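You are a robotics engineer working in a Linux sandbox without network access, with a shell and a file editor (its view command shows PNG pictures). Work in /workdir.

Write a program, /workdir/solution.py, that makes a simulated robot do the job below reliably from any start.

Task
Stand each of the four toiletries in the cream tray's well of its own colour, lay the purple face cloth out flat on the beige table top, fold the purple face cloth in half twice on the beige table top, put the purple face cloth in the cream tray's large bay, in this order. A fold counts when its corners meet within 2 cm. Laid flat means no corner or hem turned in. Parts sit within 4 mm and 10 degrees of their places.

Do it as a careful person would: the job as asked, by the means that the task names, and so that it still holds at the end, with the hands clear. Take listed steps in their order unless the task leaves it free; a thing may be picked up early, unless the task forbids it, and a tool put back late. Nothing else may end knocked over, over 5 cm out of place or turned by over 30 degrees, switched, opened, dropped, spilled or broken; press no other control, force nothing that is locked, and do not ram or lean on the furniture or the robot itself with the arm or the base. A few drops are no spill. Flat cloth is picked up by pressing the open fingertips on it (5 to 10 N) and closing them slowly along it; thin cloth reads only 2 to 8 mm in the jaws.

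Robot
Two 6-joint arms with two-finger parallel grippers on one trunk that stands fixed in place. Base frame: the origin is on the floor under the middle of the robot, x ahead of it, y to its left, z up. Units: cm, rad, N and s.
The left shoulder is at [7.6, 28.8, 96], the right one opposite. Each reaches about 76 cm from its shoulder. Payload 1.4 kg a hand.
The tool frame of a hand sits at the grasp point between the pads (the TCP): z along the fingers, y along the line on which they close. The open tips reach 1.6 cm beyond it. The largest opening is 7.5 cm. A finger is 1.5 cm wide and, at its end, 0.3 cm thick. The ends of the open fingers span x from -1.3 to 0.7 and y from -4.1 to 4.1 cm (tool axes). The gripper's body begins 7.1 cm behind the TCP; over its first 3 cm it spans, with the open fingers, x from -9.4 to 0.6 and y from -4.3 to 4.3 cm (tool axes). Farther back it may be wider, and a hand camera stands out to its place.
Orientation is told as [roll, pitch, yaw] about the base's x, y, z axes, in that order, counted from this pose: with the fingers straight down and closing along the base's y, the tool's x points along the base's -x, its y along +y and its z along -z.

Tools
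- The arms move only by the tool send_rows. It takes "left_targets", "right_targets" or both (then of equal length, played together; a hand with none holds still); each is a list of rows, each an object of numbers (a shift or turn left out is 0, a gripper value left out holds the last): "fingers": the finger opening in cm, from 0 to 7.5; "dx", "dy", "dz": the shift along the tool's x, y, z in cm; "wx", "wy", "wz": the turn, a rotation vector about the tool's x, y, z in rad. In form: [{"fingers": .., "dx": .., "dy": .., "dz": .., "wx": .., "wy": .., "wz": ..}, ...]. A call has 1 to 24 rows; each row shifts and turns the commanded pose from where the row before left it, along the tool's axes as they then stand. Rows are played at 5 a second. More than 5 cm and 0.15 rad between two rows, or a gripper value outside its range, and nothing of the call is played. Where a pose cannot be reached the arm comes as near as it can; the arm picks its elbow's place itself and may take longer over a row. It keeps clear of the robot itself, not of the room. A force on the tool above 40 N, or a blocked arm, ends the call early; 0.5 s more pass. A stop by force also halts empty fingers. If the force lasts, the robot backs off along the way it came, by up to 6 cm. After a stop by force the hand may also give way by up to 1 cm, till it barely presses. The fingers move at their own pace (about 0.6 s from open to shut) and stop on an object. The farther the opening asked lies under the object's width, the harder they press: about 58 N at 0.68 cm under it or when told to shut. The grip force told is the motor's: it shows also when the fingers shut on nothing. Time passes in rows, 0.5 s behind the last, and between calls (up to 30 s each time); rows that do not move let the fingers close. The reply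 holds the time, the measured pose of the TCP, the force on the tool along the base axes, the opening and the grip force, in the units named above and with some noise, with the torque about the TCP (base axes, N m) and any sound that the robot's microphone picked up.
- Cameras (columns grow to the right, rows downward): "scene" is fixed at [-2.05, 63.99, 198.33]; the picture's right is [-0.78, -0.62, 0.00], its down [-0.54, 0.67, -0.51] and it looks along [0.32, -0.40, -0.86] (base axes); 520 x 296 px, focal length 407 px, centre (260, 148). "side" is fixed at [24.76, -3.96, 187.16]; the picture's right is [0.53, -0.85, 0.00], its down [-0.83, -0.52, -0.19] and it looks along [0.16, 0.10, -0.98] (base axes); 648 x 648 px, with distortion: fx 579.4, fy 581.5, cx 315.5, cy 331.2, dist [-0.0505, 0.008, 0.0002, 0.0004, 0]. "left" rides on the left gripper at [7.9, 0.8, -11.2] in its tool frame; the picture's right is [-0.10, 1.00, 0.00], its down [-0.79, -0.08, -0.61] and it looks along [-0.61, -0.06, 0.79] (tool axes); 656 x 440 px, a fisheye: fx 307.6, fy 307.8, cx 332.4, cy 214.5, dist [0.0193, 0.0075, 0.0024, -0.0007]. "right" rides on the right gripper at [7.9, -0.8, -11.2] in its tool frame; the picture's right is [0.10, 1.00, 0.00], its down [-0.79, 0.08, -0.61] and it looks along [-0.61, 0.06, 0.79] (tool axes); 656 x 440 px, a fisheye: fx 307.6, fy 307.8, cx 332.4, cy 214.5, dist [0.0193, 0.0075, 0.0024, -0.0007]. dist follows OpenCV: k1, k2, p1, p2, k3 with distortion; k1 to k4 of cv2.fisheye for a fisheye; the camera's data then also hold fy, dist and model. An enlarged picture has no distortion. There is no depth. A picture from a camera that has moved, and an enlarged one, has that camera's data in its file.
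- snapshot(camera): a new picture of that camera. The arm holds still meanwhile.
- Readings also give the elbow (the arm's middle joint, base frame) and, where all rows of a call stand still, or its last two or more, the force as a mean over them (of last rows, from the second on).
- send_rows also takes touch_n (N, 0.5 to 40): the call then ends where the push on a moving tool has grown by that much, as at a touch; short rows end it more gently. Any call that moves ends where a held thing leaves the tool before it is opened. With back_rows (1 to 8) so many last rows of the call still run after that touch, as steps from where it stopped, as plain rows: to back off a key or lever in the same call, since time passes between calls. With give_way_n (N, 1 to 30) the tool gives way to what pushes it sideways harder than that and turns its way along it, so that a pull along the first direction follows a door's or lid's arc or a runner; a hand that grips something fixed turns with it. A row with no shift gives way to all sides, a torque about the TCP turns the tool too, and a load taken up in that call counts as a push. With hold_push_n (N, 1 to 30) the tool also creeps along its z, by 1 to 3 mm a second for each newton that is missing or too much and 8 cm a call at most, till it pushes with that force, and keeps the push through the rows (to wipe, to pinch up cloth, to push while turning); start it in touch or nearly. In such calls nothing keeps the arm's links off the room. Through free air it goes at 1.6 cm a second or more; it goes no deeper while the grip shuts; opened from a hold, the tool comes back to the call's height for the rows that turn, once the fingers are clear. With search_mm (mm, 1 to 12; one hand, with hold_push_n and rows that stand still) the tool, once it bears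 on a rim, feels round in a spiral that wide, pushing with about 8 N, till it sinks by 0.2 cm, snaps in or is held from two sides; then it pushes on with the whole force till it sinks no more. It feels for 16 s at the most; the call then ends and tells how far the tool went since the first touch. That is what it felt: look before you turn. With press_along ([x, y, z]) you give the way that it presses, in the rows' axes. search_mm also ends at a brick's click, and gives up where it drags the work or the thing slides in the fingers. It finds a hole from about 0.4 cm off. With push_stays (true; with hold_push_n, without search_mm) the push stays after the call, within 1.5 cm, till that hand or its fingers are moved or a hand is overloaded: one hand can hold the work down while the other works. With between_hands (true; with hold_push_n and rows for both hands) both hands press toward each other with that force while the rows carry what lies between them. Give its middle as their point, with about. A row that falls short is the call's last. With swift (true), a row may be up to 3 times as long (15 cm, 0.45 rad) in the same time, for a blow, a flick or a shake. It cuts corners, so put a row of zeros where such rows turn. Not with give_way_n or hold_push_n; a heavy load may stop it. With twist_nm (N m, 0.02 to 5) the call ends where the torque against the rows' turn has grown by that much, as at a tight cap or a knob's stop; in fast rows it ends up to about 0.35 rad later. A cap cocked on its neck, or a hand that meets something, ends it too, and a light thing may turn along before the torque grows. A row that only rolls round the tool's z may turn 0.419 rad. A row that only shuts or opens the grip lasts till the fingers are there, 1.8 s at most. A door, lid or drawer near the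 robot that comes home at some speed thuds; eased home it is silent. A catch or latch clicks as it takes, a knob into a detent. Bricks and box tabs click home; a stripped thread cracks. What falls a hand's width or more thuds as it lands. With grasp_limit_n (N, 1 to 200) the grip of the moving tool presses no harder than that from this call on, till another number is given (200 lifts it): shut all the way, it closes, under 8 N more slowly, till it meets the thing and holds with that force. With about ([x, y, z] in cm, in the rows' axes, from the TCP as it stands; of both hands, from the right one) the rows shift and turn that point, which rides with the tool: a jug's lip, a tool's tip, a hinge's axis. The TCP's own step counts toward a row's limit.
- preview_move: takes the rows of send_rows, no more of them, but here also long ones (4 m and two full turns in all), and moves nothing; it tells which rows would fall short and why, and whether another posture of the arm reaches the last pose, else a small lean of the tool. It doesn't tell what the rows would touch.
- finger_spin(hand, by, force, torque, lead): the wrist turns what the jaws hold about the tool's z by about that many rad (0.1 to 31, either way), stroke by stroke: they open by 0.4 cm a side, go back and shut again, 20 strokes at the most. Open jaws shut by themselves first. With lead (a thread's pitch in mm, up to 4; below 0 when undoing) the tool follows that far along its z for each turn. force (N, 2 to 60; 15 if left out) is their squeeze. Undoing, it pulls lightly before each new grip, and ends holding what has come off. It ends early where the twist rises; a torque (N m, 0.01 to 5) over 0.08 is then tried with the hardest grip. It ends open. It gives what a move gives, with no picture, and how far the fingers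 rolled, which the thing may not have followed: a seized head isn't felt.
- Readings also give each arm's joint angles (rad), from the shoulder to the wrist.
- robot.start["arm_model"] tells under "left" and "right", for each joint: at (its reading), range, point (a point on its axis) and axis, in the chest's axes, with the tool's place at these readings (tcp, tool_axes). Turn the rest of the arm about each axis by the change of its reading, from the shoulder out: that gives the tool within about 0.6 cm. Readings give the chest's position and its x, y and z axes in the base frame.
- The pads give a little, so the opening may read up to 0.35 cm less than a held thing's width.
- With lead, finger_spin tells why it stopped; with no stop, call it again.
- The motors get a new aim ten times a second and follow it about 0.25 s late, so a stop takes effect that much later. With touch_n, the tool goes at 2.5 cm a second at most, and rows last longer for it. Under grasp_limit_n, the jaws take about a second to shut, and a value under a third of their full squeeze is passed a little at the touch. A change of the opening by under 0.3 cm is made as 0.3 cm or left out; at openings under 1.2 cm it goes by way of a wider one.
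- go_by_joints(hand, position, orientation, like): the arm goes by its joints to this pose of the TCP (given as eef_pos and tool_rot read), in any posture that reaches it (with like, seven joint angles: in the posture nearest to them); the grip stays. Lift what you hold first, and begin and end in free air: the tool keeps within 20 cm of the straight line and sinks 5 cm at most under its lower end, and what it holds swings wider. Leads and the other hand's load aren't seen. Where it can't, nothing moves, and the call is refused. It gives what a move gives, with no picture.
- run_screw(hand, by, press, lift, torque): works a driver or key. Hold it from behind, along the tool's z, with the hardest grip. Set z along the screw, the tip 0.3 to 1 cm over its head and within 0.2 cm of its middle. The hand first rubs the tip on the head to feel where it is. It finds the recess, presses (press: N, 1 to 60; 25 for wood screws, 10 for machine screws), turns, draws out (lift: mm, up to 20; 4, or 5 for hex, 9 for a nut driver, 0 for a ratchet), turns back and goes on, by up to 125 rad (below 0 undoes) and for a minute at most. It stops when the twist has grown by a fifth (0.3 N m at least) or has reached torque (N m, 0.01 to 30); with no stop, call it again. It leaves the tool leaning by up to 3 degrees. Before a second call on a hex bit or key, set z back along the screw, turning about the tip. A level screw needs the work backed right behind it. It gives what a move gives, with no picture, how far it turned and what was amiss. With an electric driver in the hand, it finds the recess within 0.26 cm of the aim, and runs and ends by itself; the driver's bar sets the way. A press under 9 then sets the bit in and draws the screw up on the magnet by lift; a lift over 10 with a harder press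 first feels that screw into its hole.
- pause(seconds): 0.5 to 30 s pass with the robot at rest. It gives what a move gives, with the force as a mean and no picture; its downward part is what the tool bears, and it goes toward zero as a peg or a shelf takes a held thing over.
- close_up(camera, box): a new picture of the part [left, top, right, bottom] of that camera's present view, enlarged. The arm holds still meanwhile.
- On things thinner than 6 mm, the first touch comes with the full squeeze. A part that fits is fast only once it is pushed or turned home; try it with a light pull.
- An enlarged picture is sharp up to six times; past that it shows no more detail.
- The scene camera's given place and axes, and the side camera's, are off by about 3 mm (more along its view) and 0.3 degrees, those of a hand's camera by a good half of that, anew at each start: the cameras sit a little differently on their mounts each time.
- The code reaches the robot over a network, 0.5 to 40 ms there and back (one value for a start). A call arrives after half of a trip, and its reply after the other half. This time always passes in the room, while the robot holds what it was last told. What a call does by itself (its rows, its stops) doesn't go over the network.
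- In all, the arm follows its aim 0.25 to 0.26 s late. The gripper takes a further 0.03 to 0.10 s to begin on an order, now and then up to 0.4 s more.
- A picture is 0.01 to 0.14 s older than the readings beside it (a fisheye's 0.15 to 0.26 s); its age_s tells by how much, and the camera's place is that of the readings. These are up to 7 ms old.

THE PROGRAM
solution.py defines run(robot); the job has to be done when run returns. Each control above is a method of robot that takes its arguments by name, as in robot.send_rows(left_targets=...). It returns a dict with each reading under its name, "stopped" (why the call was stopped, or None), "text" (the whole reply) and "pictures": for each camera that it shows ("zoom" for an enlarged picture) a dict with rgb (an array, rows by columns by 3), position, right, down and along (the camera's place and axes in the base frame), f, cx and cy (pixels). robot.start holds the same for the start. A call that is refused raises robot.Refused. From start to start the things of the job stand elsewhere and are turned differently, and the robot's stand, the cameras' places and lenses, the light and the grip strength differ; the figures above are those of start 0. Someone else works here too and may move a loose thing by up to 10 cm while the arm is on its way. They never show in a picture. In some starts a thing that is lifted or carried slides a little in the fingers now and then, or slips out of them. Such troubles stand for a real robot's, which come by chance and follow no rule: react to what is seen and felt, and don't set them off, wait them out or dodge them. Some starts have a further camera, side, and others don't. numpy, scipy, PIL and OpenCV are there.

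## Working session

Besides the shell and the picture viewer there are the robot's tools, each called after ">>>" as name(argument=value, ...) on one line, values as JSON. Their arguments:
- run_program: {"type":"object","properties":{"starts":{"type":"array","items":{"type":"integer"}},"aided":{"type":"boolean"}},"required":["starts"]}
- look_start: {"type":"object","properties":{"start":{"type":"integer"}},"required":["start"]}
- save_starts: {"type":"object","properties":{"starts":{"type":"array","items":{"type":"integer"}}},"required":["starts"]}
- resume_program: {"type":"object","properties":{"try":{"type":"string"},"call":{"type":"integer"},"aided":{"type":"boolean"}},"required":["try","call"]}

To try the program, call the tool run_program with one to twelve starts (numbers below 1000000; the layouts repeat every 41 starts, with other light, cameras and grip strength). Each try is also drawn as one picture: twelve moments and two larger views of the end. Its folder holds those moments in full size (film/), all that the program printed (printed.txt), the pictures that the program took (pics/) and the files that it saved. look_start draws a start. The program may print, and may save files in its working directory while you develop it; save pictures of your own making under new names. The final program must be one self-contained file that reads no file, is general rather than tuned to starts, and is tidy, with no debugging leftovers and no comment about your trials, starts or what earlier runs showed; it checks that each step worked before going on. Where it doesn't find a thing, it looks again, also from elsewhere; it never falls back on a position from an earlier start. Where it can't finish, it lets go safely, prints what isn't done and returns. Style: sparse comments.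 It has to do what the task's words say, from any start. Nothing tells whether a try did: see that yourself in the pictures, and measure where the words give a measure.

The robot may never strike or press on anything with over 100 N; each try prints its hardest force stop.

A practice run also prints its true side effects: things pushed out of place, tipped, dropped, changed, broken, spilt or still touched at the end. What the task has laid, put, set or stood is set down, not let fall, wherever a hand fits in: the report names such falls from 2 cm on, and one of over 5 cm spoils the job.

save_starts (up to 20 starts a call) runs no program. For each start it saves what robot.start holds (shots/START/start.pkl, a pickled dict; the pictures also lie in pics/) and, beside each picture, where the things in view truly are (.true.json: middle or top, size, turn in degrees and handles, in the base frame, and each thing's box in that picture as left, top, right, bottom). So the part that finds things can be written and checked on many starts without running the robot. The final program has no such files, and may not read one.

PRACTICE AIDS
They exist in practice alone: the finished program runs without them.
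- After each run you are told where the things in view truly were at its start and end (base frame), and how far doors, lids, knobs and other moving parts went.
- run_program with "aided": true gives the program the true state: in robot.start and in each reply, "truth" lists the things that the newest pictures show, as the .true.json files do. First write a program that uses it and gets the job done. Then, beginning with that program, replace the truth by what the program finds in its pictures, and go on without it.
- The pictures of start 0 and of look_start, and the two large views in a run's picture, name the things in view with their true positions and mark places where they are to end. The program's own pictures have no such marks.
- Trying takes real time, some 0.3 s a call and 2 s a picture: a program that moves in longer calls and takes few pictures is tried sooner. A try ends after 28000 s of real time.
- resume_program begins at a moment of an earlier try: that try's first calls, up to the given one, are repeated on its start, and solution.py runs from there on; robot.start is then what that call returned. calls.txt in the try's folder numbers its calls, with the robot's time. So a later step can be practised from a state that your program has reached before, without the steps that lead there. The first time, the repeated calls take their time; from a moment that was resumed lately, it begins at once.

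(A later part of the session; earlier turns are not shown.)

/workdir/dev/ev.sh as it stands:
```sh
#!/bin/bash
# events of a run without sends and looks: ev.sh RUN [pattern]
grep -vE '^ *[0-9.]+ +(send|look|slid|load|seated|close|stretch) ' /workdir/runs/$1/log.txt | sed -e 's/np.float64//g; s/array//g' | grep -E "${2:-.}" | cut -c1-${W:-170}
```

```bash
cd /workdir && cat src/g_toiletries.py src/d_find.py
```

```text
def grip_length(colour):
    return max(TOILETRIES[colour][1] - 3.0, 3.7)


def upright(axis):
    return axis[2] > 0.8


def holds(colour, standing):
    """The ways to hold a toiletry: the fingers' angles to its axis, and its foot in tool axes."""
    if standing:
        leans, grip, deep = rad(np.arange(0, 56, 5)), grip_length(colour), 0.0
    else:
        leans, grip, deep = rad(np.r_[-140:-34:5, 35:141:5]), grip_length(colour) - 0.6, max(2.3 - TOILETRIES[colour][0], 0)
    return leans, np.c_[grip * np.sin(leans), 0 * leans, grip * np.cos(leans) + deep]


class Toiletries:
    """Finds the four toiletries and stands them in their wells."""

    def __init__(self, bot):
        self.bot, self.world = bot, bot.world
        self.cloth = np.zeros((0, 2))
        self.lost_at, self.failures = {}, collections.Counter()

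    def missing(self):
        held = {arm.held[0] for arm in self.bot.arms if arm.held}
        return set(TOILETRIES) - set(self.world.toiletries()) - held

    def note(self, view, lying=False):
        world = self.world
        for colour in sorted(self.missing() | {c for c, (_, axis) in world.loose.items() if upright(axis)}):
            found = find_toiletry(view, colour, world)
            if found is None and lying and colour not in world.loose:
                found = find_toiletry(view, colour, world, lying=True)
            if found is not None:
                world.loose[colour] = found
        v, u = np.nonzero(grown(view.colour('purple'), -4)[::4, ::4])
        xy = view.on_plane(np.c_[u, v] * 4.0, TABLE_Z + 1)
        self.cloth = np.r_[self.cloth, xy[(world.on_table(xy) > 0) & (norm(xy - view.origin[:2]) < 45)][::5]]

    def survey(self):
        bot, world, left, right = self.bot, self.world, self.bot.left, self.bot.right
        bot.move(right, right.pose[0] + [-5, 0, 1])
        bot.play({left: [(np.array([26, 26, 98.0]), tool(0.0)), (np.array([21, 45, 98.0]), tool(0.0))],
                  right: [(np.array([19, -33, 98.0]), tool(0.0)), (np.array([20, -22, 98.0]), tool(0.4))]}, rest=2)
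        views = [bot.look(arm) for arm in bot.arms]
        for turned, ahead in ((0.0, 13), (-0.8, 14), (0.8, 16)):
            targets = {arm: world.pose(name)[:2] if name in world.known else before_it
                       for arm, name, before_it in ((left, 'kit', [42, 45]), (right, 'red', [34, -12]))}
            views += bot.watch(targets, turned, ahead)
        world.leaflet = find_leaflet(views + bot.room_views[:1], world.pose('table'))
        for view in views:
            self.note(view)

    def hunt(self):
        """Looks over the table from place after place till everything is found."""
        for turned in (0.0, 0.7, -0.7):
            views = self.bot.scan([self.lost_at[c] for c in sorted(self.missing()) if c in self.lost_at], turned)
            while self.missing() or 'kit' not in self.world.known:
                view = next(views, None)
                if view is None:
                    break
                self.note(view, lying=True)
        if self.missing() or 'kit' not in self.world.known:
            raise Hopeless('not found: ' + (', '.join(f'the {c} toiletry' for c in sorted(self.missing())) or 'the cream tray'))

    def stances(self, arm, colour, goal, leans, feet, spare, stretch=0.0):
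        """For each way of holding the toiletry, the cost and the best pose of the hand when the toiletry is at `goal`."""
        foot, axis = goal
        if upright(axis):
            frame, spins = turn(arm.heading(foot) * UP), rad(np.arange(-135, 136, 15))
        else:
            frame, spins = turn(bearing(axis) * UP) @ turn([0, math.acos(axis[2]), 0]), np.array([0, np.pi])
        R = frame @ tool(*np.meshgrid(spins, leans))
        p, opening = foot - apply(R, feet[:, None]), min(2 * TOILETRIES[colour][0] + spare, 7.5)
        gap = arm.room(p, R, opening, [colour], 0.95 - stretch)
        for up, elbow in ((3, 0.88), (7, 0.72)):
            if (gap > 0.15).any():
                gap[gap > 0.15] = np.minimum(gap[gap > 0.15], arm.room(p[gap > 0.15] + up * UP, R[gap > 0.15], opening, [colour], elbow - stretch))
        slant = np.arccos(np.clip(-R[..., 2, 2], -1, 1))
        cost = 1.5 / (np.clip(gap, 0.15, 2.0) + 0.3) + 0.3 * np.abs(wrap(facing(R) - arm.heading(foot)))
        cost = np.where((gap > 0.15) & (slant < 1.0), cost + 0.7 * np.abs(slant - 0.2) + 6 * np.maximum(slant - 0.55, 0), np.inf)
        best = np.arange(len(leans)), cost.argmin(1)
        return cost[best], p[best], R[best]

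    def plans(self, colour, at, goals):
        """(cost, goal, the hand's pose at the pick, arm) for carrying the toiletry from `at` to these goals."""
        leans, feet = holds(colour, upright(at[1]))
        plans = []
        for arm in [arm for arm in self.bot.arms if norm(at[0][:2] - arm.kin.base) < 72]:
            cost, p, R = self.stances(arm, colour, at, leans, feet, 2.4)
            k = np.nonzero(np.isfinite(cost))[0]
            for goal in [goal for goal in goals if len(k) and norm(goal[0][:2] - arm.kin.base) < 72]:
                total = cost[k] + self.stances(arm, colour, goal, leans[k], feet[k], 1.2)[0]
                plans.append((total.min() + 0.7 * self.failures[colour, arm.name], goal, (p[k[total.argmin()]], R[k[total.argmin()]]), arm))
        return [plan for plan in plans if np.isfinite(plan[0])]

    def bare_places(self, colour, near=(34, 6)):
        """Places between the arms with nothing about them, the best first."""
        world = self.world
        xy = np.stack(np.mgrid[29:53:3.0, -18:32:3.0], -1).reshape(-1, 2)
        room = np.minimum(world.clearance(lifted(xy, 75.0), [colour]), world.on_table(xy))
        room = np.minimum(room, box_distance(within(world.pose('kit'), xy), KIT_HALF))
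        if len(self.cloth):
            room = np.minimum(room, norm(xy[:, None] - self.cloth).min(1))
        cost, places = np.where(room > 4, norm(xy - near) / 10 - np.minimum(room, 10), np.inf), []
        while len(places) < 4 and np.isfinite(cost.min()):
            places.append(xy[cost.argmin()])
            cost[norm(xy - places[-1]) < 5] = np.inf
        return places

    def options(self, colour):
        """Plans into the well, else to a place from which it can be reached, else to lay the toiletry more handily."""
        at, seat = self.world.loose[colour], (self.world.seat(colour), UP)
        r, h, _ = TOILETRIES[colour]
        found = self.plans(colour, at, [seat]) if upright(at[1]) else []
        if any(plan[0] < 3.5 for plan in found):
            return found
        spots = [xy for xy in self.bare_places(colour) if not upright(at[1]) or norm(xy - at[0][:2]) > 7]
        for cost, goal, *rest in self.plans(colour, at, [(lifted(xy, TABLE_Z), UP) for xy in spots]):
            onward = min((plan[0] for plan in self.plans(colour, goal, [seat])), default=20)
            found.append((cost + onward + 0.4, goal, *rest))
        if not found and not upright(at[1]):
            goals = [(lifted(xy - a * h / 2, TABLE_Z + r), lifted(a, 0)) for xy in spots[:2] for a in circle(12)]
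            found = [(cost + 8 + 3 * goal[1][:2] @ unit(goal[0][:2] - arm.kin.base), goal, grasp, arm)
                     for cost, goal, grasp, arm in self.plans(colour, at, goals)]
        return found

    def choose(self):
        """The next toiletry and its plan; the short ones go first, so that the tall ones are not in their way."""
        options = []
        for rank, colour in enumerate(TOILETRIES):
            if colour in self.world.loose and not any(option[0] < 3.0 + 0.3 * rank for option in options):
                options += [(cost + 0.3 * rank, colour, *rest) for cost, *rest in self.options(colour)]
        if not options:
            self.world.loose.clear()
            raise Trouble('no toiletry can be reached')
        return min(options, key=lambda option: option[0])[1:]

    def lose(self, colour, xy):
        self.world.loose.pop(colour, None)
        self.world.filled.discard(colour)
        self.lost_at[colour] = xy[:2]

    def pick(self, arm, colour, grasp):
        bot, world = self.bot, self.world
        (r, h, _), (foot, axis), (p, R) = TOILETRIES[colour], world.loose[colour], grasp
        wide = min(2 * r + 2.4, 7.5)
        bot.go({arm: (lifted(p, foot[2] + (h + 3.5 if upright(axis) else r + 4.5)), R)}, fingers=wide, rest=2)
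        seen = find_toiletry(bot.look(arm), colour, world, foot, 14, not upright(axis))
        if seen is None:
            self.lose(colour, foot)
            raise Trouble(f'the {colour} one is not where it was')
        world.loose[colour] = seen
        if norm((seen[0] - foot)[:2]) > 1.5 or seen[1] @ axis < 0.97:
            raise Trouble(f'the {colour} one has moved')
        swing = turn(np.cross(axis, seen[1]) * UP)
        p, R = seen[0] + swing @ (p - foot), swing @ R
        if not bot.play({arm: [(lifted(p, arm.pose[0][2] - 0.7), R), (p, R)]}, step=2.0, rest=1):
            raise Trouble(f'met something at the {colour} one')
        if norm(arm.pose[0] - p) > 0.2:
            bot.settle(arm, p, R, 0.2)
        bot.grip([arm], 2 * r * CAP_SHARE - 0.9, rest=3)
        if abs(arm.opening - 2 * r + 0.1) > 0.45:
            bot.grip([arm], 7.5 if arm.opening > 2 * r else wide, rest=2)
            self.lose(colour, foot)
            raise Trouble(f'the fingers did not close on the {colour} one')
        arm.hold(colour, seen[0] + ((arm.pose[0] - seen[0] - seen[1] * grip_length(colour)) @ R[:, 1]) * R[:, 1], seen[1])
        del world.loose[colour]

    def measure(self, arm, view):
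        """Finds how the toiletry sits in the fingers; it may have slid or swung in them."""
        colour, foot, axis = arm.load()
        if not arm.holds():
            raise Trouble(f'the {colour} one has left the fingers')
        p, R = arm.pose
        fits = []
        for slid, swung in itertools.product((0, 0.7, 1.4, 2.1, -0.7), (0, -0.12, 0.12)):
            swing = turn(swung * R[:, 1])
            fit = fit_toiletry(view, colour, p + swing @ (foot - p) - slid * UP, swing @ axis, [0.3, 0.3, 0.3], 0.05, (FLANK, BASE, SHOULDER))
            fits.append((fit[2].sum() - 0.15 * norm(fit[0] - foot), *fit))
            if fits[0][3][[BASE, SHOULDER]].min() > 0.7 and fits[0][3][FLANK] > 0.3:
                break
        score, foot, axis, shares = max(fits, key=lambda f: f[0])
        trace('load', self.bot, arm, view, foot, axis, shares)
        if score > 1.0:
            arm.hold(colour, foot, axis)

    def stance(self, arm, goal):
        """The best axes for the hand that brings its load to `goal`, or None."""
        colour, foot, axis = arm.held
        for stretch in (0.0, 0.2):
            cost, _, R = self.stances(arm, colour, goal, np.array([math.atan2(-axis[0], -axis[2])]), foot[None], 1.2, stretch)
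            if np.isfinite(cost[0]):
                return R[0]
        return None

    @staticmethod
    def bringing(arm, foot, axis, R):
        """The tool pose nearest to the axes R at which the load has this foot and axis."""
        now = R @ arm.held[2]
        R = turn(unit(np.cross(now, axis)) * math.acos(min(now @ axis, 1.0))) @ R
        return foot - R @ arm.held[1], R

    def gate(self, arm, colour, R):
        """A pose near the well from which the camera sees its ring clear of the toiletry's foot."""
        r, seat = TOILETRIES[colour][0], self.world.seat(colour)
        sight = unit(R @ (arm.held[1] - CAMERA))
        across_sight = unit(np.cross(np.cross(sight, UP), sight))
        for up in (4.5, 6.5, 9, 12):
            shift = max(0.8 - (2 * r + 0.5) * sight[2] - (up - 1.75) * norm(sight[:2]), 0)
            pose = self.bringing(arm, seat + up * UP + shift * across_sight, UP, R)
            if arm.room(*pose, arm.opening, elbow=0.72, flying=True) > 0.7:
                return pose
        return self.bringing(arm, seat + 5.5 * UP, UP, R)

    def lower(self, arm, foot, axis, R):
        """Sets the load down; tells whether it got all the way."""
        self.bot.move(arm, *self.bringing(arm, foot + 0.5 * UP, axis, R), step=1.0, press=True)
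        self.bot.move(arm, *self.bringing(arm, foot - 0.5 * UP, axis, R), step=0.5, rest=1, press=True)
        return arm.load()[1][2] < foot[2] + 0.7

    def feel_for_well(self, arm, seat):
        down = arm.read_R.T @ -UP
        self.bot.send({arm: [{}] * 3}, hold_push_n=7, search_mm=6, press_along=down.tolist())
        arm.aim = None
        return arm.load()[1][2] < seat[2] + 0.7

    def let_go(self, arm):
        colour, foot, axis = arm.load()
        r, h, _ = TOILETRIES[colour]
        self.bot.move(arm, arm.pose[0] - 0.1 * UP)
        self.bot.grip([arm], 2 * r + 1.2, rest=2)
        arm.held = None
        self.bot.rise({arm: foot[2] + (h + 3.5 if upright(axis) else r + 4.5)}, step=2.5, rest=2)
        return self.bot.look(arm)

    def line_up(self, arm, colour, R):
        """Brings the load just over its ring; False if it has left the fingers or the tray has moved."""
        bot, world = self.bot, self.world
        bot.go({arm: self.bringing(arm, world.seat(colour) + 3.6 * UP, UP, R)}, rest=0)
        for _ in range(3):
            goal = lifted(world.seat(colour), RING_Z + 0.7)
            bot.settle(arm, *self.bringing(arm, goal, UP, R), 0.07)
            bot.look(arm)
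            if not arm.holds() or norm((world.seat(colour) - goal)[:2]) > 1.2:
                return False
            if norm((arm.load()[1] - world.seat(colour))[:2]) < 0.1:
                break
        return True

    def insert(self, arm):
        bot, world, colour = self.bot, self.world, arm.held[0]
        for attempt in range(5):
            seat = world.seat(colour)
            R = self.stance(arm, (seat, UP))
            if R is None:
                break
            bot.make_way(arm, seat)
            bot.go({arm: self.gate(arm, colour, R)}, rest=2)
            view = bot.look(arm)
            self.measure(arm, view)
            if 'kit' not in view.confirms and attempt % 2 == 0:
                bot.watch({arm: world.pose('kit')[:2]})
                continue
            if norm(world.seat(colour) - seat) > 2 or not (self.line_up(arm, colour, R) or attempt == 4):
                continue
            if self.lower(arm, world.seat(colour), UP, R) or self.feel_for_well(arm, world.seat(colour)):
                world.filled.add(colour)
                if not is_seated(self.let_go(arm), colour, world):
                    self.check_wells([colour])
                return
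            bot.rise({arm: arm.pose[0][2] + 2})
        raise Trouble(f'the {colour} one does not go into its well')

    def set_down(self, arm, goal):
        (foot, axis), colour = goal, arm.held[0]
        R = self.stance(arm, goal)
        if R is None:
            raise Trouble(f'the {colour} one cannot be set down there')
        self.bot.make_way(arm, foot)
        self.bot.go({arm: self.bringing(arm, foot + 3 * UP, axis, R)}, rest=2)
        self.measure(arm, self.bot.look(arm))
        self.lower(arm, foot, axis, R)
        self.world.loose[colour] = goal
        seen = find_toiletry(self.let_go(arm), colour, self.world, foot, 5, not upright(axis))
        self.world.loose[colour] = seen or goal

    def put_aside(self, arm):
        """Sets the load down on a bare place, upright if the hold allows it."""
        colour, _, axis = arm.load()
        r, h, _ = TOILETRIES[colour]
        spots = self.bare_places(colour)
        goals = [(lifted(xy, TABLE_Z), UP) for xy in spots]
        goals += [(lifted(xy - a * h / 2, TABLE_Z + r), lifted(a, 0)) for xy in spots for a in circle(12)]
        goal = next((goal for goal in goals if self.stance(arm, goal) is not None), None)
        if goal is None:
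            raise Trouble(f'no place to set the {colour} one down')
        self.set_down(arm, goal)

    def check_wells(self, colours):
        """Looks at the wells from up to three sides, and takes a toiletry that none shows seated for lost."""
        for turned in (0.0, 0.9, -0.9):
            if colours:
                view, = self.bot.watch({self.bot.left: np.mean([self.world.seat(c)[:2] for c in colours], 0)}, turned, 15)
                colours = [c for c in colours if not is_seated(view, c, self.world)]
        for colour in colours:
            self.lose(colour, self.world.seat(colour))
        return not colours

    def step(self):
        """Does the next thing; True once all four stand in their wells."""
        for arm in self.bot.arms:
            if arm.held and not arm.holds():
                self.lose(arm.held[0], arm.pose[0])
                arm.held = None
            elif arm.held:
                self.put_aside(arm)
        if len(self.world.filled) == len(TOILETRIES):
            return self.check_wells(sorted(TOILETRIES))
        self.hunt()
        colour, goal, grasp, arm = self.choose()
        trace('carry', self.bot, colour, arm.name, goal[0], goal[1], np.degrees(np.arccos(-grasp[1][2, 2])))
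        to_well = norm(goal[0] - self.world.seat(colour)) < 1
        self.failures[colour, arm.name] += 1
        self.bot.make_way(arm, grasp[0], goal[0])
        self.pick(arm, colour, grasp)
        if to_well:
            self.insert(arm)
        else:
            self.set_down(arm, goal)
        self.failures[colour, arm.name] -= 1
        return False


CAP_SHARE = 0.85
CAP_HEIGHT = 1.45
FLANK, BASE, SHOULDER, CAP = range(4)
PARTS = np.repeat([FLANK, BASE, SHOULDER, CAP], [24, 14, 14, 24])


def outline(colour, foot, axis, eye):
    """The edges of a toiletry as seen from `eye`, in the order of PARTS: points, tangents and outward directions."""
    r, h, _ = TOILETRIES[colour]
    height, body = (eye - foot) @ axis, h - CAP_HEIGHT
    front = eye - foot - axis * height
    graze = math.acos(min(r / norm(front), 0.9))
    front, side = unit(front), np.cross(axis, unit(front))

    def ring(angles):
        return np.cos(angles)[:, None] * front + np.sin(angles)[:, None] * side

    flanks, arc = ring(np.repeat([-graze, graze], 12)), ring(np.linspace(-0.85, 0.85, 14) * graze)
    base = arc if height > 0 else ring(np.pi + np.linspace(-0.85, 0.85, 14) * (np.pi - graze))
    cap = ring(np.linspace(0, 2 * np.pi, 24, endpoint=False))
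    points = foot + np.r_[flanks * r + np.tile(np.linspace(0.3, body - 0.3, 12), 2)[:, None] * axis, base * r + 0.08 * axis,
                          arc * r * (CAP_SHARE if height > body else 1) + body * axis, cap * r * CAP_SHARE + h * axis]
    tangents = np.r_[np.tile(axis, (24, 1)), np.cross(axis, np.r_[base, arc, cap])]
    outward = np.r_[flanks, base - axis, axis - np.sign(height - body) * arc, cap]
    return points, tangents, outward


def purity(view, colour):
    return strength(view, 'purple' if colour == 'pink' else colour) * 180 / (view.value + 20)


def fit_toiletry(view, colour, foot, axis, doubt, tilt=1e-4, parts=(FLANK, BASE, SHOULDER, CAP), reaches=(10, 5, 2.5)):
    """Refines a toiletry's foot and axis on its edges. Also gives the share of each part's edges that were found."""
    images, top = (purity(view, colour), view.rgb[..., 2].copy()), PARTS == CAP
    information = np.diag(1 / np.square([*doubt, tilt, tilt]))
    x, basis, start = np.zeros(5), across(axis), (foot, axis)
    for reach in reaches:
        points, _, outward = outline(colour, foot, axis, view.origin)
        uv, ok = np.zeros((len(points), 2)), np.zeros(len(points), bool)
        for image, part in zip(images, (~top, top)):
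            uv[part], ok[part] = view.edges(image, points[part], outward[part], reach, 4)
        clear = (view.at(view.gripper, points) < 0.1) & np.isin(PARTS, parts)
        ok &= clear & (sample(view.gripper, uv) < 0.1)
        d, pixels = view.rays(uv), view.focal[0] / view.zoom(points)
        for _ in range(4):
            points, tangents, _ = outline(colour, foot, axis, view.origin)
            normal = unit(np.cross(points - view.origin, tangents))
            r = (normal * d).sum(1) * pixels
            push = -normal * (pixels / norm(points - view.origin))[:, None]
            J = np.c_[push, (push @ basis.T) * ((points - foot) @ axis)[:, None]]
            weight = ok / (1 + (4 * r / reach) ** 2)
            x = x - np.linalg.solve(J.T @ (J * weight[:, None]) + information, J.T @ (r * weight) + information @ x)
            foot, axis = start[0] + x[:3], unit(start[1] + x[3:] @ basis)
    view.dbg = uv, ok, r * np.sign((normal * outward).sum(1))
    return foot, axis, np.bincount(PARTS, ok & (np.abs(r) < 1.3)) / np.maximum(np.bincount(PARTS, clear), 9)


def likeness(view, colour, paint, feet, axes):
    """How well the colours of the view suit a toiletry at each of these poses."""
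    r, h, _ = TOILETRIES[colour]
    top, white = h - CAP_HEIGHT, (view.saturation < 0.3) & (view.value > 60) & (view.coolness > -0.05)
    feet, axes = feet[:, None], axes[:, None]
    front = unit(np.cross(axes, np.cross(view.origin - feet, axes)))

    def seen(image, ahead, aside, up):
        ahead, aside, up = (np.array(a, float)[:, None] for a in np.broadcast_arrays(ahead, aside, up))
        return np.nan_to_num(view.at(image, feet + front * ahead + np.cross(axes, front) * aside + axes * up)).mean(1)

    a = np.tile([-1.0, -0.5, 0, 0.5, 1.0], 3)
    body = seen(paint, r * np.cos(a), r * np.sin(a), np.repeat([0.4, top - 1.0, top - 0.3], 5))
    spill = seen(paint, [0, 0, 0, 0, r + 0.3, 0.8 * r, 0], np.array([-1, 1, -1, 1, 0, 0, 0]) * (r + 0.7), [1, 1, top, top, -0.6, h - 0.4, h])
    cap = seen(white, *(circle(8) * 0.55 * r).T, h)
    return np.where(body > 0.2, body + 0.4 * cap - spill, 0)


def find_toiletry(view, colour, world, near=None, radius=45.0, lying=False):
    """Foot and axis of an upright (or else a lying) toiletry in this view, or None."""
    r, h, _ = TOILETRIES[colour]
    paint = blur(view.colour(colour), 1.0)
    if 'kit' in world.known and colour not in world.filled:
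        ring = world.seat(colour)[:2] + circle(12) * (r + 1.2)
        paint[view.covered(np.r_[lifted(ring, FLOOR_Z), lifted(ring, RING_Z)])] = 0
    centre = view.origin[:2] if near is None else near[:2]
    grid = (centre + np.stack(np.mgrid[-radius:radius:0.4, -radius:radius:0.4], -1)).reshape(-1, 2)
    grid = grid[(world.on_table(grid) > 0.5) & (norm(grid - view.origin[:2]) < 45)]
    grid = grid[world.from_leaflet(grid) > 0]
    if not len(grid):
        return None
    shoulder = h - CAP_HEIGHT - 0.5
    probes = lifted(grid, TABLE_Z + r) if lying else lifted(grid + r * unit(view.origin[:2] - grid), FLOOR_Z + shoulder)
    keep = np.nan_to_num(view.at(grown(paint > 0.3, 3 if lying else 8), probes)) > 0
    if not keep.any():
        return None
    if lying:
        probes, axes = probes[keep][::keep.sum() // 800 + 1], lifted(circle(36), 0)
        feet, axes = (probes[:, None] - shoulder * axes).reshape(-1, 3), np.tile(axes, (len(probes), 1))
    else:
        feet = lifted(grid[keep][::keep.sum() // 20000 + 1], FLOOR_Z)
        axes = np.tile(UP, (len(feet), 1))
    score, fits = likeness(view, colour, paint, feet, axes), []
    for _ in range(8 if lying else 3):
        k = score.argmax()
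        if score[k] < 0.55:
            break
        start = lifted(feet[k], world.ground(feet[k]) + r * lying)
        foot, axis, shares = fit_toiletry(view, colour, start, axes[k], (1.0, 1.0, 0.2), 0.08 if lying else 0.005)
        view.dbg2 = score[k], *shares
        if shares[:CAP].sum() > 0.9 and shares.sum() > 1.5:
            fits.append((shares.sum() + shares[FLANK] + score[k], foot, axis))
        score[(norm(feet - feet[k]) < 2) & (axes @ axes[k] > 0.9)] = 0
    if not fits:
        return None
    _, foot, axis = max(fits, key=lambda f: f[0])
    return (foot, axis) if lying else (foot + (axis - UP) * (h - 3), UP)


def is_seated(view, colour, world):
    """Whether the toiletry is seen standing on the floor of its well."""
    seat = world.seat(colour)
    fits = [fit_toiletry(view, colour, seat + up * UP, UP, (0.3, 0.3, 0.3), 0.01, (FLANK, SHOULDER, CAP)) for up in (0, RING_Z - FLOOR_Z)]
    foot, _, shares = max(fits, key=lambda f: f[2].sum() + f[2][SHOULDER])
    trace('seated', None, colour, foot - seat, shares)
    return shares.sum() > 0.9 and norm((foot - seat)[:2]) < 1.0 and foot[2] < seat[2] + 0.9
```

```bash
cd /workdir && cat src/e_arm.py && grep -n "" runs/042_start45/log.txt | awk -F: '$2+0>=118 && $2+0<=175' | cut -c1-220 | head -60
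```

```text
def hand_shape(opening):
    """Balls (x, y, z, radius) that cover the hand, in tool axes."""
    balls = [(x, side * (opening / 2 + 0.08 * back), 1.6 - back, 0.3) for back in (0.3, 1.6, 3.1, 4.6, 6.1, 7.6)
             for x in np.linspace(0.4, -0.9 - 0.5 * back, 2 + int(back / 2.5)) for side in (-1, 1)]
    balls += [(x, y, -8.1, 1.0) for x in np.linspace(-8.4, -0.4, 5) for y in np.linspace(-3.6, 3.6, 5)]
    balls += [(x, y, -11.5, 2.2) for x in (-7.4, -4.4, -1.4) for y in (-4, 0, 4)]
    return np.array(balls + [(-4.1, 0, -15, 4.5), (-4.1, 0, -21, 5), (3.5, 0, -13, 2), (7.9, 0, -11.2, 2.8)])


class Arm:
    """One arm's readings, and where its hand truly is once the joint offsets are allowed for."""
    GIVE = np.array([0, 0.24, 0.17, 0.45, 1.2, 0]) / 1000

    def __init__(self, name, start, world):
        self.name, self.world = name, world
        self.kin = Kinematics(start['arm_model'][name], np.array(start['chest position']))
        self.slack, self.tint, self.held, self.aim = np.zeros(6), None, None, None
        # The offsets tilt the hand but leave its grasp point true at a pose in the middle of the reach.
        self.middle = self.kin.inverse(lifted(self.kin.base + [33, 0], 90), DOWN)[0]
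        p, _, points, axes = self.kin.forward(self.middle)
        self.zeroing, self.middle_sag = np.cross(axes, p - points).T, self.sag(self.middle)
        self.read(start)

    def read(self, reply):
        n = self.name
        self.read_p = np.array(reply[n + '_eef_pos'], float)
        self.read_R = Rotation.from_euler('xyz', reply[n + '_tool_rot']).as_matrix() @ DOWN
        self.read_q = np.array(reply[n + '_joint angles'])[Kinematics.JOINTS]
        self.opening = reply[n + '_opening']
        self.force = np.array(reply.get(n + '_mean force', reply[n + '_contact_force']))

    def sag(self, q):
        """How far the hand's weight bends each joint."""
        p, R, points, axes = self.kin.forward(q)
        return self.GIVE * (np.cross(UP, p + R @ [-2, 0, -13] - points) * axes).sum(1)

    def error(self, q, offsets, slack):
        """The shift and turn from the pose that is read at these joint angles to the true one."""
        true = q + offsets + slack + self.sag(q) - self.middle_sag
        p, R, _, _ = self.kin.forward(np.array([q, true, self.middle, self.middle + offsets]))
        return p[1] - p[0] - (p[3] - p[2]), R[1] @ R[0].T

    def corrected(self, offsets, slack):
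        shift, rotation = self.error(self.read_q, offsets, slack)
        return self.read_p + shift, rotation @ self.read_R

    @property
    def pose(self):
        return self.corrected(self.world.offsets(self.name), self.slack)

    @property
    def tip(self):
        p, R = self.pose
        return p + R @ TIP

    def joints(self):
        return self.kin.refine(*self.pose, self.read_q, 3)[0]

    def heading(self, p):
        return bearing(np.asarray(p)[..., :2] - self.kin.base)

    def as_read(self, p, R):
        """What the readings will be when the hand truly has this pose."""
        offsets = self.world.offsets(self.name)
        q, margin = self.kin.inverse(p, R)
        shift, rotation = self.error(q - offsets if margin > -0.5 else self.read_q, offsets, self.slack)
        return p - shift, rotation.T @ R

    def load(self):
        colour, foot, axis = self.held
        p, R = self.pose
        return colour, p + R @ foot, R @ axis

    def hold(self, colour, foot, axis):
        p, R = self.pose
        self.held = colour, R.T @ (foot - p), R.T @ axis

    def holds(self):
        """Whether the fingers still have the toiletry, if only by its cap."""
        return self.opening > 2 * TOILETRIES[self.held[0]][0] * CAP_SHARE - 0.5

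    def balls(self, q, opening):
        p, R, joints, _ = self.kin.forward(q)
        shape = hand_shape(opening)
        forearm = joints[..., 3:4, :] + (joints[..., 2:3, :] - joints[..., 3:4, :]) * np.linspace(0, 1, 5)[:, None]
        centres = np.concatenate([p[..., None, :] + shape[:, :3] @ flipped(R), forearm], -2)
        return centres, np.r_[shape[:, 3], [4.5] * 5]

    def solve(self, p, R, elbow):
        """Joint angles for these poses, and which of them are within easy reach."""
        q, margin = self.kin.inverse(p, R)
        read = q - self.world.offsets(self.name)
        free = np.minimum(read - self.kin.range[:, 0], self.kin.range[:, 1] - read).min(-1)
        return q, (np.minimum(margin, free) > 0.04) & (q[..., 2] > elbow)

    def gaps(self, q, opening, ignore=(), flying=False):
        """The clearance of hand and forearm. When `flying`, the fingertips and the load must keep off the table too."""
        centres, radii = self.balls(q, opening)
        gaps = self.world.clearance(centres, ignore) - radii
        gaps = np.where((radii > 0.5) | flying, np.minimum(gaps, centres[..., 2] - radii - TABLE_Z), gaps).min(-1)
        stand = np.maximum(centres[..., 0] - PLATE[0], centres[..., 2] - PLATE[2]) - radii
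        gaps = np.where(stand.min(-1) > 1.2, gaps, np.minimum(gaps, -1))
        if flying and self.held:
            p, R = self.kin.forward(q)[:2]
            hull = p[..., None, :] + cylinder(*self.held, 0) @ flipped(R)
            gaps = np.minimum(gaps, np.minimum(self.world.clearance(hull, ignore), hull[..., 2] - TABLE_Z - 1).min(-1))
        return gaps

    def room(self, p, R, opening, ignore=(), elbow=0.8, flying=False):
        """The clearance at these poses; far below zero where they are out of easy reach."""
        q, good = self.solve(p, R, elbow)
        room = np.full(good.shape, -99.0)
        if good.any():
            room[good] = self.gaps(q[good], opening, ignore, flying)
        return room

    def column(self, q, levels):
        """Joint angles that raise the hand from `q` to each level, drawn in and leaned out only as the reach demands."""
        p, R = self.kin.forward(q)[:2]
        pull, lean = (a.ravel() for a in np.meshgrid([0, 0.7, 1.5, 2.5, 4, 6, 8, 11, 14, 18], rad([0, 6, 14, 25])))
        out = lifted(toward(self.heading(p)), 0)
        raised, good = self.solve(lifted(p - pull[:, None] * out, 0) + levels[:, None, None] * UP,
                                  turn(lean[:, None] * np.cross(out, UP)) @ R, 0.7)
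        best = np.where(good, pull + 25 * lean, np.inf).argmin(1)
        column = [q]
        for k, level in enumerate(levels):
            column.append(raised[k, best[k]] if level > p[2] + 0.3 and good[k].any() else column[-1])
        return np.array(column[1:])

    def route(self, p, R, opening, step):
        """Poses that lead to the goal as low as there is room for; None if every way is blocked."""
        goal, margin = self.kin.inverse(p, R)
        if margin < -0.05:
            return None
        levels = min(self.pose[0][2], p[2]) + np.array([0, 1.2, 2.5, 4, 5.5, 7.5, 9.5, 12, 14.5, 17, 20, 23])
        ends = [self.column(q, np.minimum(levels, 103)) for q in (self.joints(), goal)]
        tucked = [np.tile(self.kin.inverse(lifted(self.kin.base + 15 * toward(a), 99), tool(a))[0], (len(levels), 1))
                  for a in (self.heading(self.pose[0]), self.heading(p))]
        for stops in (ends, ends[:1] + tucked + ends[1:]):
            grid = np.concatenate([np.linspace(a, b, 2 + int(np.abs(b - a).max() / 0.035))[:-1] for a, b in zip(stops, stops[1:])] + [ends[1][None]])
            places, axes = self.kin.forward(grid)[:2]
            way = cheapest_way(places, self.gaps(grid, opening, flying=True), 0.04 if self.held else 0.004)
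            if way:
                return thinned([(places[node], axes[node]) for node in way[:-1]] + [(p, R)], step)
        return None


def cheapest_way(places, gaps, dread):
    """Nodes (stage, level) through a grid of hand places, from the foot of its first column to the foot of its last."""
    risk = np.maximum(2.6 - gaps, 0) ** 2 + dread * (places[..., 2] - TABLE_Z) + 1e6 * (gaps < 0.25)
    climb = [0.25 * (places[i, :, 2] - places[i, 0, 2]) + np.cumsum(np.maximum(min(gaps[i, 0], 0.5) - 0.3 - gaps[i], 0)) * fear
             for i, fear in ((0, 100), (-1, 1e6))]
    total, came = climb[0] + np.minimum(risk[0], 30), []
    levels = np.arange(len(total))
    for stage in risk[1:]:
        options = total + np.where(np.abs(levels[:, None] - levels) > 1, np.inf, 0.15 * np.abs(levels[:, None] - levels))
        came.append(options.argmin(1))
        total = options.min(1) + stage
    total += climb[1]
    if total.min() > 1e5:
        return None
    way = [total.argmin()]
    for before in came[::-1]:
        way.insert(0, before[way[0]])
    return [(0, k) for k in range(way[0])] + list(enumerate(way)) + [(len(came), k) for k in range(way[-1] - 1, -1, -1)]


def rows_between(a, b, step):
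    return max(norm(b[0] - a[0]) / step, norm(rotvec(a[1].T @ b[1])) / 0.14)


def thinned(poses, step):
    """Leaves out the poses that one straight row passes anyway."""
    kept = poses[:1]
    for pose, following in zip(poses[1:], poses[2:]):
        stray = norm(np.cross(pose[0] - kept[-1][0], unit(following[0] - kept[-1][0])))
        if rows_between(kept[-1], following, step) > 0.97 or stray > 0.4:
            kept.append(pose)
    return kept[1:] + poses[-1:]
89:118.3   send 80 [('l', 2, [33.07, 32.85, 83.27], 3.36, [-2.0, 1.0, -1.0])] 
90:119.2   send 81 [('l', 2, [33.26, 32.87, 83.36], 3.36, [-1.0, -0.0, -0.0])] 
91:119.2  look 22 left [] {'kit'} kit [42.27 38.46  3.32] red [ 34.35 -20.01  -0.09] sl [ 0.   0.   0.1 -0.1 -0.1  0.1] real 233
92:120.4   send 83 [('l', 2, [33.26, 32.87, 83.36], 3.36, [1.0, -1.0, -1.0])] 
93:121.3   send 84 [('l', 2, [33.09, 32.89, 83.43], 3.36, [2.0, -0.0, -1.0])] 
94:122.2   send 85 [('l', 2, [33.19, 32.79, 83.44], 3.36, [-3.0, 1.0, -2.0])] 
95:123.1   send 86 [('l', 2, [33.1, 32.86, 83.41], 3.36, [2.0, 0.0, -2.0])] 
96:123.1  look 23 left [] {'kit'} kit [42.28 38.45  3.32] red [ 34.34 -20.01  -0.09] sl [-0.   0.   0.1 -0.1 -0.1  0.1] real 240
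97:124.3   send 88 [('l', 2, [33.3, 32.97, 81.57], 3.36, [-1.0, 0.0, 2.0])] 
98:125.6   send 89 [('l', 4, [33.29, 32.95, 80.72], 3.36, [-2.0, 0.0, 3.0])] 
99:126.3   send 90 [('l', 1, [33.3, 33.0, 80.72], 3.36, [-3.0, -1.0, 2.0])] 
100:127.6   send 91 [('l', 3, [33.31, 33.04, 80.68], 4.66, [-3.0, -1.0, 2.0])] 
101:129.2   send 92 [('l', 5, [33.34, 33.03, 87.2], 4.66, [-0.0, 1.0, -2.0])] 
102:129.2  look 24 left [] {'kit'} kit [42.29 38.44  3.32] red [ 34.34 -20.    -0.09] sl [-0.1 -0.   0.  -0.1  0.   0.1] real 252
103:129.2 seated 93 orange [ 0.13  0.07 -0.09] [0.46 0.   1.   0.29]
104:129.2 carry 93 blue right [35.  6. 74.] [0. 0. 1.] 10.0
105:134.2   send 94 [('l', 9, [16.35, 45.94, 99.14], 4.66, [-1.0, -4.0, -3.0])] 
106:138.9   send 95 [('r', 20, [38.17, -24.4, 88.79], 6.59, [-0.0, -0.0, 0.0])] 
107:138.9  look 25 right [48] {'red'} kit [42.29 38.45  3.32] red [ 34.33 -20.    -0.09] sl [ 0.  -0.1 -0.   0.  -0.  -0.1] real 266
108:140.8   send 97 [('r', 5, [38.19, -24.04, 82.33], 6.59, [-0.0, -0.0, 1.0])] 
109:141.7   send 98 [('r', 2, [37.95, -24.22, 82.08], 6.59, [0.0, 0.0, 1.0])] 
110:143.2   send 99 [('r', 4, [37.95, -24.31, 82.08], 4.09, [1.0, 1.0, 0.0])] 
111:147.7   send 100 [('r', 19, [35.85, 4.49, 86.55], 3.46, [4.0, 1.0, 7.0])] 
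112:149.1   send 101 [('r', 4, [36.75, 5.79, 86.37], 3.46, [3.0, -2.0, 11.0])] 
113:150.6   send 102 [('r', 4, [37.19, 6.6, 86.11], 3.46, [7.0, -1.0, 14.0])] 
114:150.6 TROUBLE 102 a hand falls short: None 
115:152.0   send 103 [('r', 4, [36.83, 6.51, 86.1], 3.46, [8.0, -3.0, 15.0])] 
116:153.5   send 104 [('r', 4, [36.58, 6.4, 85.98], 3.46, [10.0, -2.0, 18.0])] 
117:154.9   send 105 [('r', 4, [36.03, 6.1, 85.89], 3.49, [11.0, -3.0, 20.0])] 
118:154.9  look 26 right [] {'kit'} kit [42.23 38.46  3.32] red [ 34.36 -19.99  -0.09] sl [-0.6 -0.1 -0.1 -0.1  0.2  0.1] real 290
119:154.9  load blue off [  2.75 -19.8 ] z 77.64 tilt [-1.08  4.03] moved [-0.4  -0.45 -0.68] share [0.29 0.5  0.44 0.  ] true [  1.71 -21.25] [74.0, 86.3] 22
120:157.1   send 107 [('r', 4, [22.82, 5.53, 78.6], 2.77, [0.0, 1.0, 1.0])] stopped in row 4 (right hand): the held thing left the tool; the commanded pose is now the measured one
121:162.4   send 108 [('r', 24, [34.16, 5.64, 81.72], 2.77, [0.0, 1.0, -1.0])] 
122:163.3   send 109 [('r', 2, [34.7, 5.58, 81.81], 2.77, [2.0, 2.0, 0.0])] 
123:164.0   send 110 [('r', 1, [34.66, 5.54, 81.71], 2.77, [1.0, 2.0, -1.0])] 
124:165.3   send 111 [('r', 3, [34.61, 5.46, 81.59], 5.38, [2.0, 3.0, -0.0])] 
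125:166.8   send 112 [('r', 5, [34.76, 5.52, 87.51], 5.38, [-2.0, -2.0, -2.0])] 
126:166.8  look 27 right [52] {'kit'} kit [42.3  38.49  3.32] red [ 34.35 -19.99  -0.09] sl [0.2 0.2 0.3 0.2 0.1 0.1] real 304
127:166.8 carry 113 blue left [34.51 25.35 74.4 ] [0. 0. 1.] 10.0
128:173.1   send 114 [('r', 24, [17.75, -38.96, 98.96], 5.38, [4.0, -0.0, 1.0])] 
129:174.4   send 115 [('r', 4, [16.26, -45.79, 98.65], 5.38, [-2.0, 3.0, -4.0])] 
```

```bash
cd /workdir && awk '$1+0>=166' runs/042_start45/log.txt | sed -e 's/np.float64//g; s/array//g' | cut -c1-200 | head -50; echo; W=200 dev/ev.sh 042_start52 | head -50
```

```text
166.8   send 112 [('r', 5, [34.76, 5.52, 87.51], 5.38, [-2.0, -2.0, -2.0])] 
166.8  look 27 right [52] {'kit'} kit [42.3  38.49  3.32] red [ 34.35 -19.99  -0.09] sl [0.2 0.2 0.3 0.2 0.1 0.1] real 304
166.8 carry 113 blue left [34.51 25.35 74.4 ] [0. 0. 1.] 10.0
173.1   send 114 [('r', 24, [17.75, -38.96, 98.96], 5.38, [4.0, -0.0, 1.0])] 
174.4   send 115 [('r', 4, [16.26, -45.79, 98.65], 5.38, [-2.0, 3.0, -4.0])] 
178.8   send 116 [('l', 19, [34.81, 6.19, 88.41], 6.57, [-3.0, 2.0, -0.0])] 
178.8  look 28 left [40, 31] {'kit'} kit [42.29 38.6   3.32] red [ 34.37 -20.    -0.09] sl [ 0.   0.1  0.  -0.1  0.5  0. ] real 317
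178.8 TROUBLE 117 the blue one is not where it was 
180.8   send 118 [('l', 5, [30.4, 9.8, 97.75], 7.48, [2.0, -1.0, -1.0])] 
180.8  look 29 left [42, 21] {'kit'} kit [42.35 38.64  3.32] red [ 34.36 -20.01  -0.09] sl [ 0.   0.1 -0.  -0.1  0.4  0.1] real 321
180.8 TROUBLE 119 no toiletry can be reached 
182.5   send 120 [('l', 3, [30.33, 9.91, 97.97], 7.48, [0.0, -1.0, -1.0])] 
182.5  look 30 left [41, 21] {'kit'} kit [42.37 38.68  3.32] red [ 34.36 -20.02  -0.09] sl [ 0.1  0.  -0.  -0.1  0.4  0. ] real 325
182.5 TROUBLE 121 no toiletry can be reached 
184.1   send 122 [('l', 3, [30.3, 9.86, 98.24], 7.48, [1.0, -1.0, 0.0])] 
184.1  look 31 left [39, 21] {'kit'} kit [42.38 38.7   3.32] red [ 34.36 -20.02  -0.09] sl [ 0.1  0.  -0.  -0.   0.4 -0. ] real 328
184.1 TROUBLE 123 no toiletry can be reached 
185.7   send 124 [('l', 3, [30.22, 9.89, 98.07], 7.48, [-2.0, 2.0, -1.0])] 
185.7  look 32 left [40, 18] {'kit'} kit [42.39 38.71  3.32] red [ 34.36 -20.02  -0.09] sl [ 0.   0.   0.  -0.   0.4 -0. ] real 332
185.7 TROUBLE 125 no toiletry can be reached 
187.4   send 126 [('l', 3, [30.37, 9.83, 97.96], 7.48, [2.0, -2.0, 1.0])] 
187.4  look 33 left [40, 17] {'kit'} kit [42.4  38.73  3.32] red [ 34.36 -20.02  -0.09] sl [ 0.1  0.  -0.  -0.   0.4 -0. ] real 335
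187.4 TROUBLE 127 no toiletry can be reached 
189.1   send 128 [('l', 3, [30.14, 9.83, 98.0], 7.48, [-1.0, 1.0, -0.0])] 
189.1  look 34 left [41, 18] {'kit'} kit [42.4  38.73  3.32] red [ 34.35 -20.01  -0.09] sl [-0.  -0.  -0.  -0.   0.3 -0. ] real 339
189.1 TROUBLE 129 no toiletry can be reached 
190.7   send 130 [('l', 3, [30.32, 9.91, 98.09], 7.48, [-1.0, 0.0, -1.0])] 
190.7  look 35 left [41, 18] {'kit'} kit [42.4  38.74  3.32] red [ 34.35 -20.01  -0.09] sl [ 0.1 -0.  -0.  -0.   0.3 -0.1] real 342
190.7 TROUBLE 131 no toiletry can be reached 
192.5   send 132 [('l', 3, [30.44, 9.81, 98.05], 7.48, [1.0, -1.0, 1.0])] 
192.5  look 36 left [41, 20] {'kit'} kit [42.4  38.74  3.32] red [ 34.35 -20.01  -0.09] sl [ 0.  -0.  -0.   0.   0.3 -0. ] real 346
192.5 TROUBLE 133 no toiletry can be reached 
194.1   send 134 [('l', 3, [30.28, 9.99, 98.0], 7.48, [-0.0, 0.0, -0.0])] 
194.1  look 37 left [40, 21] {'kit'} kit [42.4  38.75  3.32] red [ 34.35 -20.01  -0.09] sl [ 0.1 -0.  -0.  -0.   0.2 -0. ] real 350
194.1 TROUBLE 135 no toiletry can be reached 
195.8   send 136 [('l', 3, [30.27, 9.96, 98.04], 7.48, [-2.0, 3.0, -2.0])] 
195.8  look 38 left [40, 16] {'kit'} kit [42.4  38.75  3.32] red [ 34.35 -20.01  -0.09] sl [ 0.  -0.  -0.  -0.   0.2 -0. ] real 354
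195.8 TROUBLE 137 no toiletry can be reached 
197.5   send 138 [('l', 3, [30.33, 9.87, 97.88], 7.48, [2.0, -2.0, 1.0])] 
197.5  look 39 left [41, 19] {'kit'} kit [42.4  38.75  3.32] red [ 34.35 -20.01  -0.09] sl [ 0.1 -0.   0.   0.   0.2 -0.1] real 358
197.5 TROUBLE 139 no toiletry can be reached 
199.3   send 140 [('l', 3, [30.25, 9.91, 97.99], 7.48, [-2.0, 2.0, -2.0])] 
199.3  look 40 left [40, 20] {'kit'} kit [42.4  38.76  3.32] red [ 34.35 -20.    -0.09] sl [ 0.  -0.  -0.  -0.   0.2 -0. ] real 362
199.3 TROUBLE 141 no toiletry can be reached 
200.9   send 142 [('l', 3, [30.33, 9.86, 98.02], 7.48, [-0.0, -0.0, -0.0])] 
200.9  look 41 left [41, 22] {'kit'} kit [42.4  38.75  3.32] red [ 34.35 -20.    -0.09] sl [ 0.  -0.   0.   0.   0.2 -0. ] real 366
200.9 TROUBLE 143 no toiletry can be reached 
202.8   send 144 [('l', 3, [30.33, 9.9, 98.02], 7.48, [-2.0, 1.0, -1.0])] 
202.8  look 42 left [40, 21] {'kit'} kit [42.4  38.76  3.32] red [ 34.35 -20.    -0.09] sl [ 0.1 -0.  -0.  -0.   0.2 -0. ] real 371
202.8 TROUBLE 145 no toiletry can be reached 

 14.9 found {'blue': (([ 39.71, -31.57,  74.26]), ([0., 0., 1.])), 'green': (([ 31.82, -29.99,  74.25]), ([0., 0., 1.])), 'pink': (([ 33.39, -22.15,  74.3 ]), ([0., 0., 1.])), 'orange': (([ 41.35, -23
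 14.9 carry 13 pink left [58.62 36.79 74.4 ] [0. 0. 1.] 35.0
 68.5 carry 46 green right [35.  6. 74.] [0. 0. 1.] 10.0
 95.7 carry 61 green left [59.38 29.31 74.4 ] [0. 0. 1.] 20.0
134.8 carry 90 orange right [35.  6. 74.] [0. 0. 1.] 10.0
159.6 carry 103 orange left [57.79 44.71 74.4 ] [0. 0. 1.] 25.0
197.7 carry 131 blue right [35.  6. 74.] [0. 0. 1.] 10.0
202.2 TROUBLE 133 the blue one is not where it was 
205.8 carry 137 blue left [35.  6. 74.] [0. 0. 1.] 40.98
218.9 TROUBLE 141 the blue one has moved 
218.9 carry 141 blue right [35.  6. 74.] [0. 0. 1.] 45.47
234.9 TROUBLE 146 the blue one is not where it was 
245.1 carry 150 blue left [39.72  3.27 76.1 ] [-0.87  0.5   0.  ] 7.8
265.7 carry 162 blue right [37.73 10.72 76.1 ] [-0.5  -0.87  0.  ] 13.02
298.1 carry 179 blue left [35.  6. 74.] [0. 0. 1.] 40.0
312.5 TROUBLE 183 the blue one has moved 
312.5 carry 183 blue left [35. 12. 74.] [0. 0. 1.] 34.21
318.0 TROUBLE 185 the blue one is not where it was 
328.8 carry 188 blue left [56.95 52.32 74.4 ] [0. 0. 1.] 30.0
338.6 TROUBLE 191 the blue one is not where it was 
340.9 carry 193 blue left [35.  6. 74.] [0. 0. 1.] 34.26
345.5 TROUBLE 195 the blue one is not where it was 
355.8 carry 198 blue right [37.73  4.72 76.1 ] [-0.5  -0.87  0.  ] 9.16
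360.0 TROUBLE 200 the blue one has moved 
360.0 carry 200 blue right [35.  0. 74.] [0. 0. 1.] 32.4
364.2 TROUBLE 202 the blue one is not where it was 
373.5 carry 205 blue left [35. 12. 74.] [0. 0. 1.] 35.27
379.6 TROUBLE 207 the blue one is not where it was 
390.7 carry 211 blue left [57.01 52.38 74.4 ] [0. 0. 1.] 30.0
400.7 TROUBLE 214 the blue one is not where it was 
403.0 carry 216 blue left [35.  6. 74.] [0. 0. 1.] 33.92
424.2 carry 229 blue left [57.03 52.32 74.4 ] [0. 0. 1.] 30.0
```

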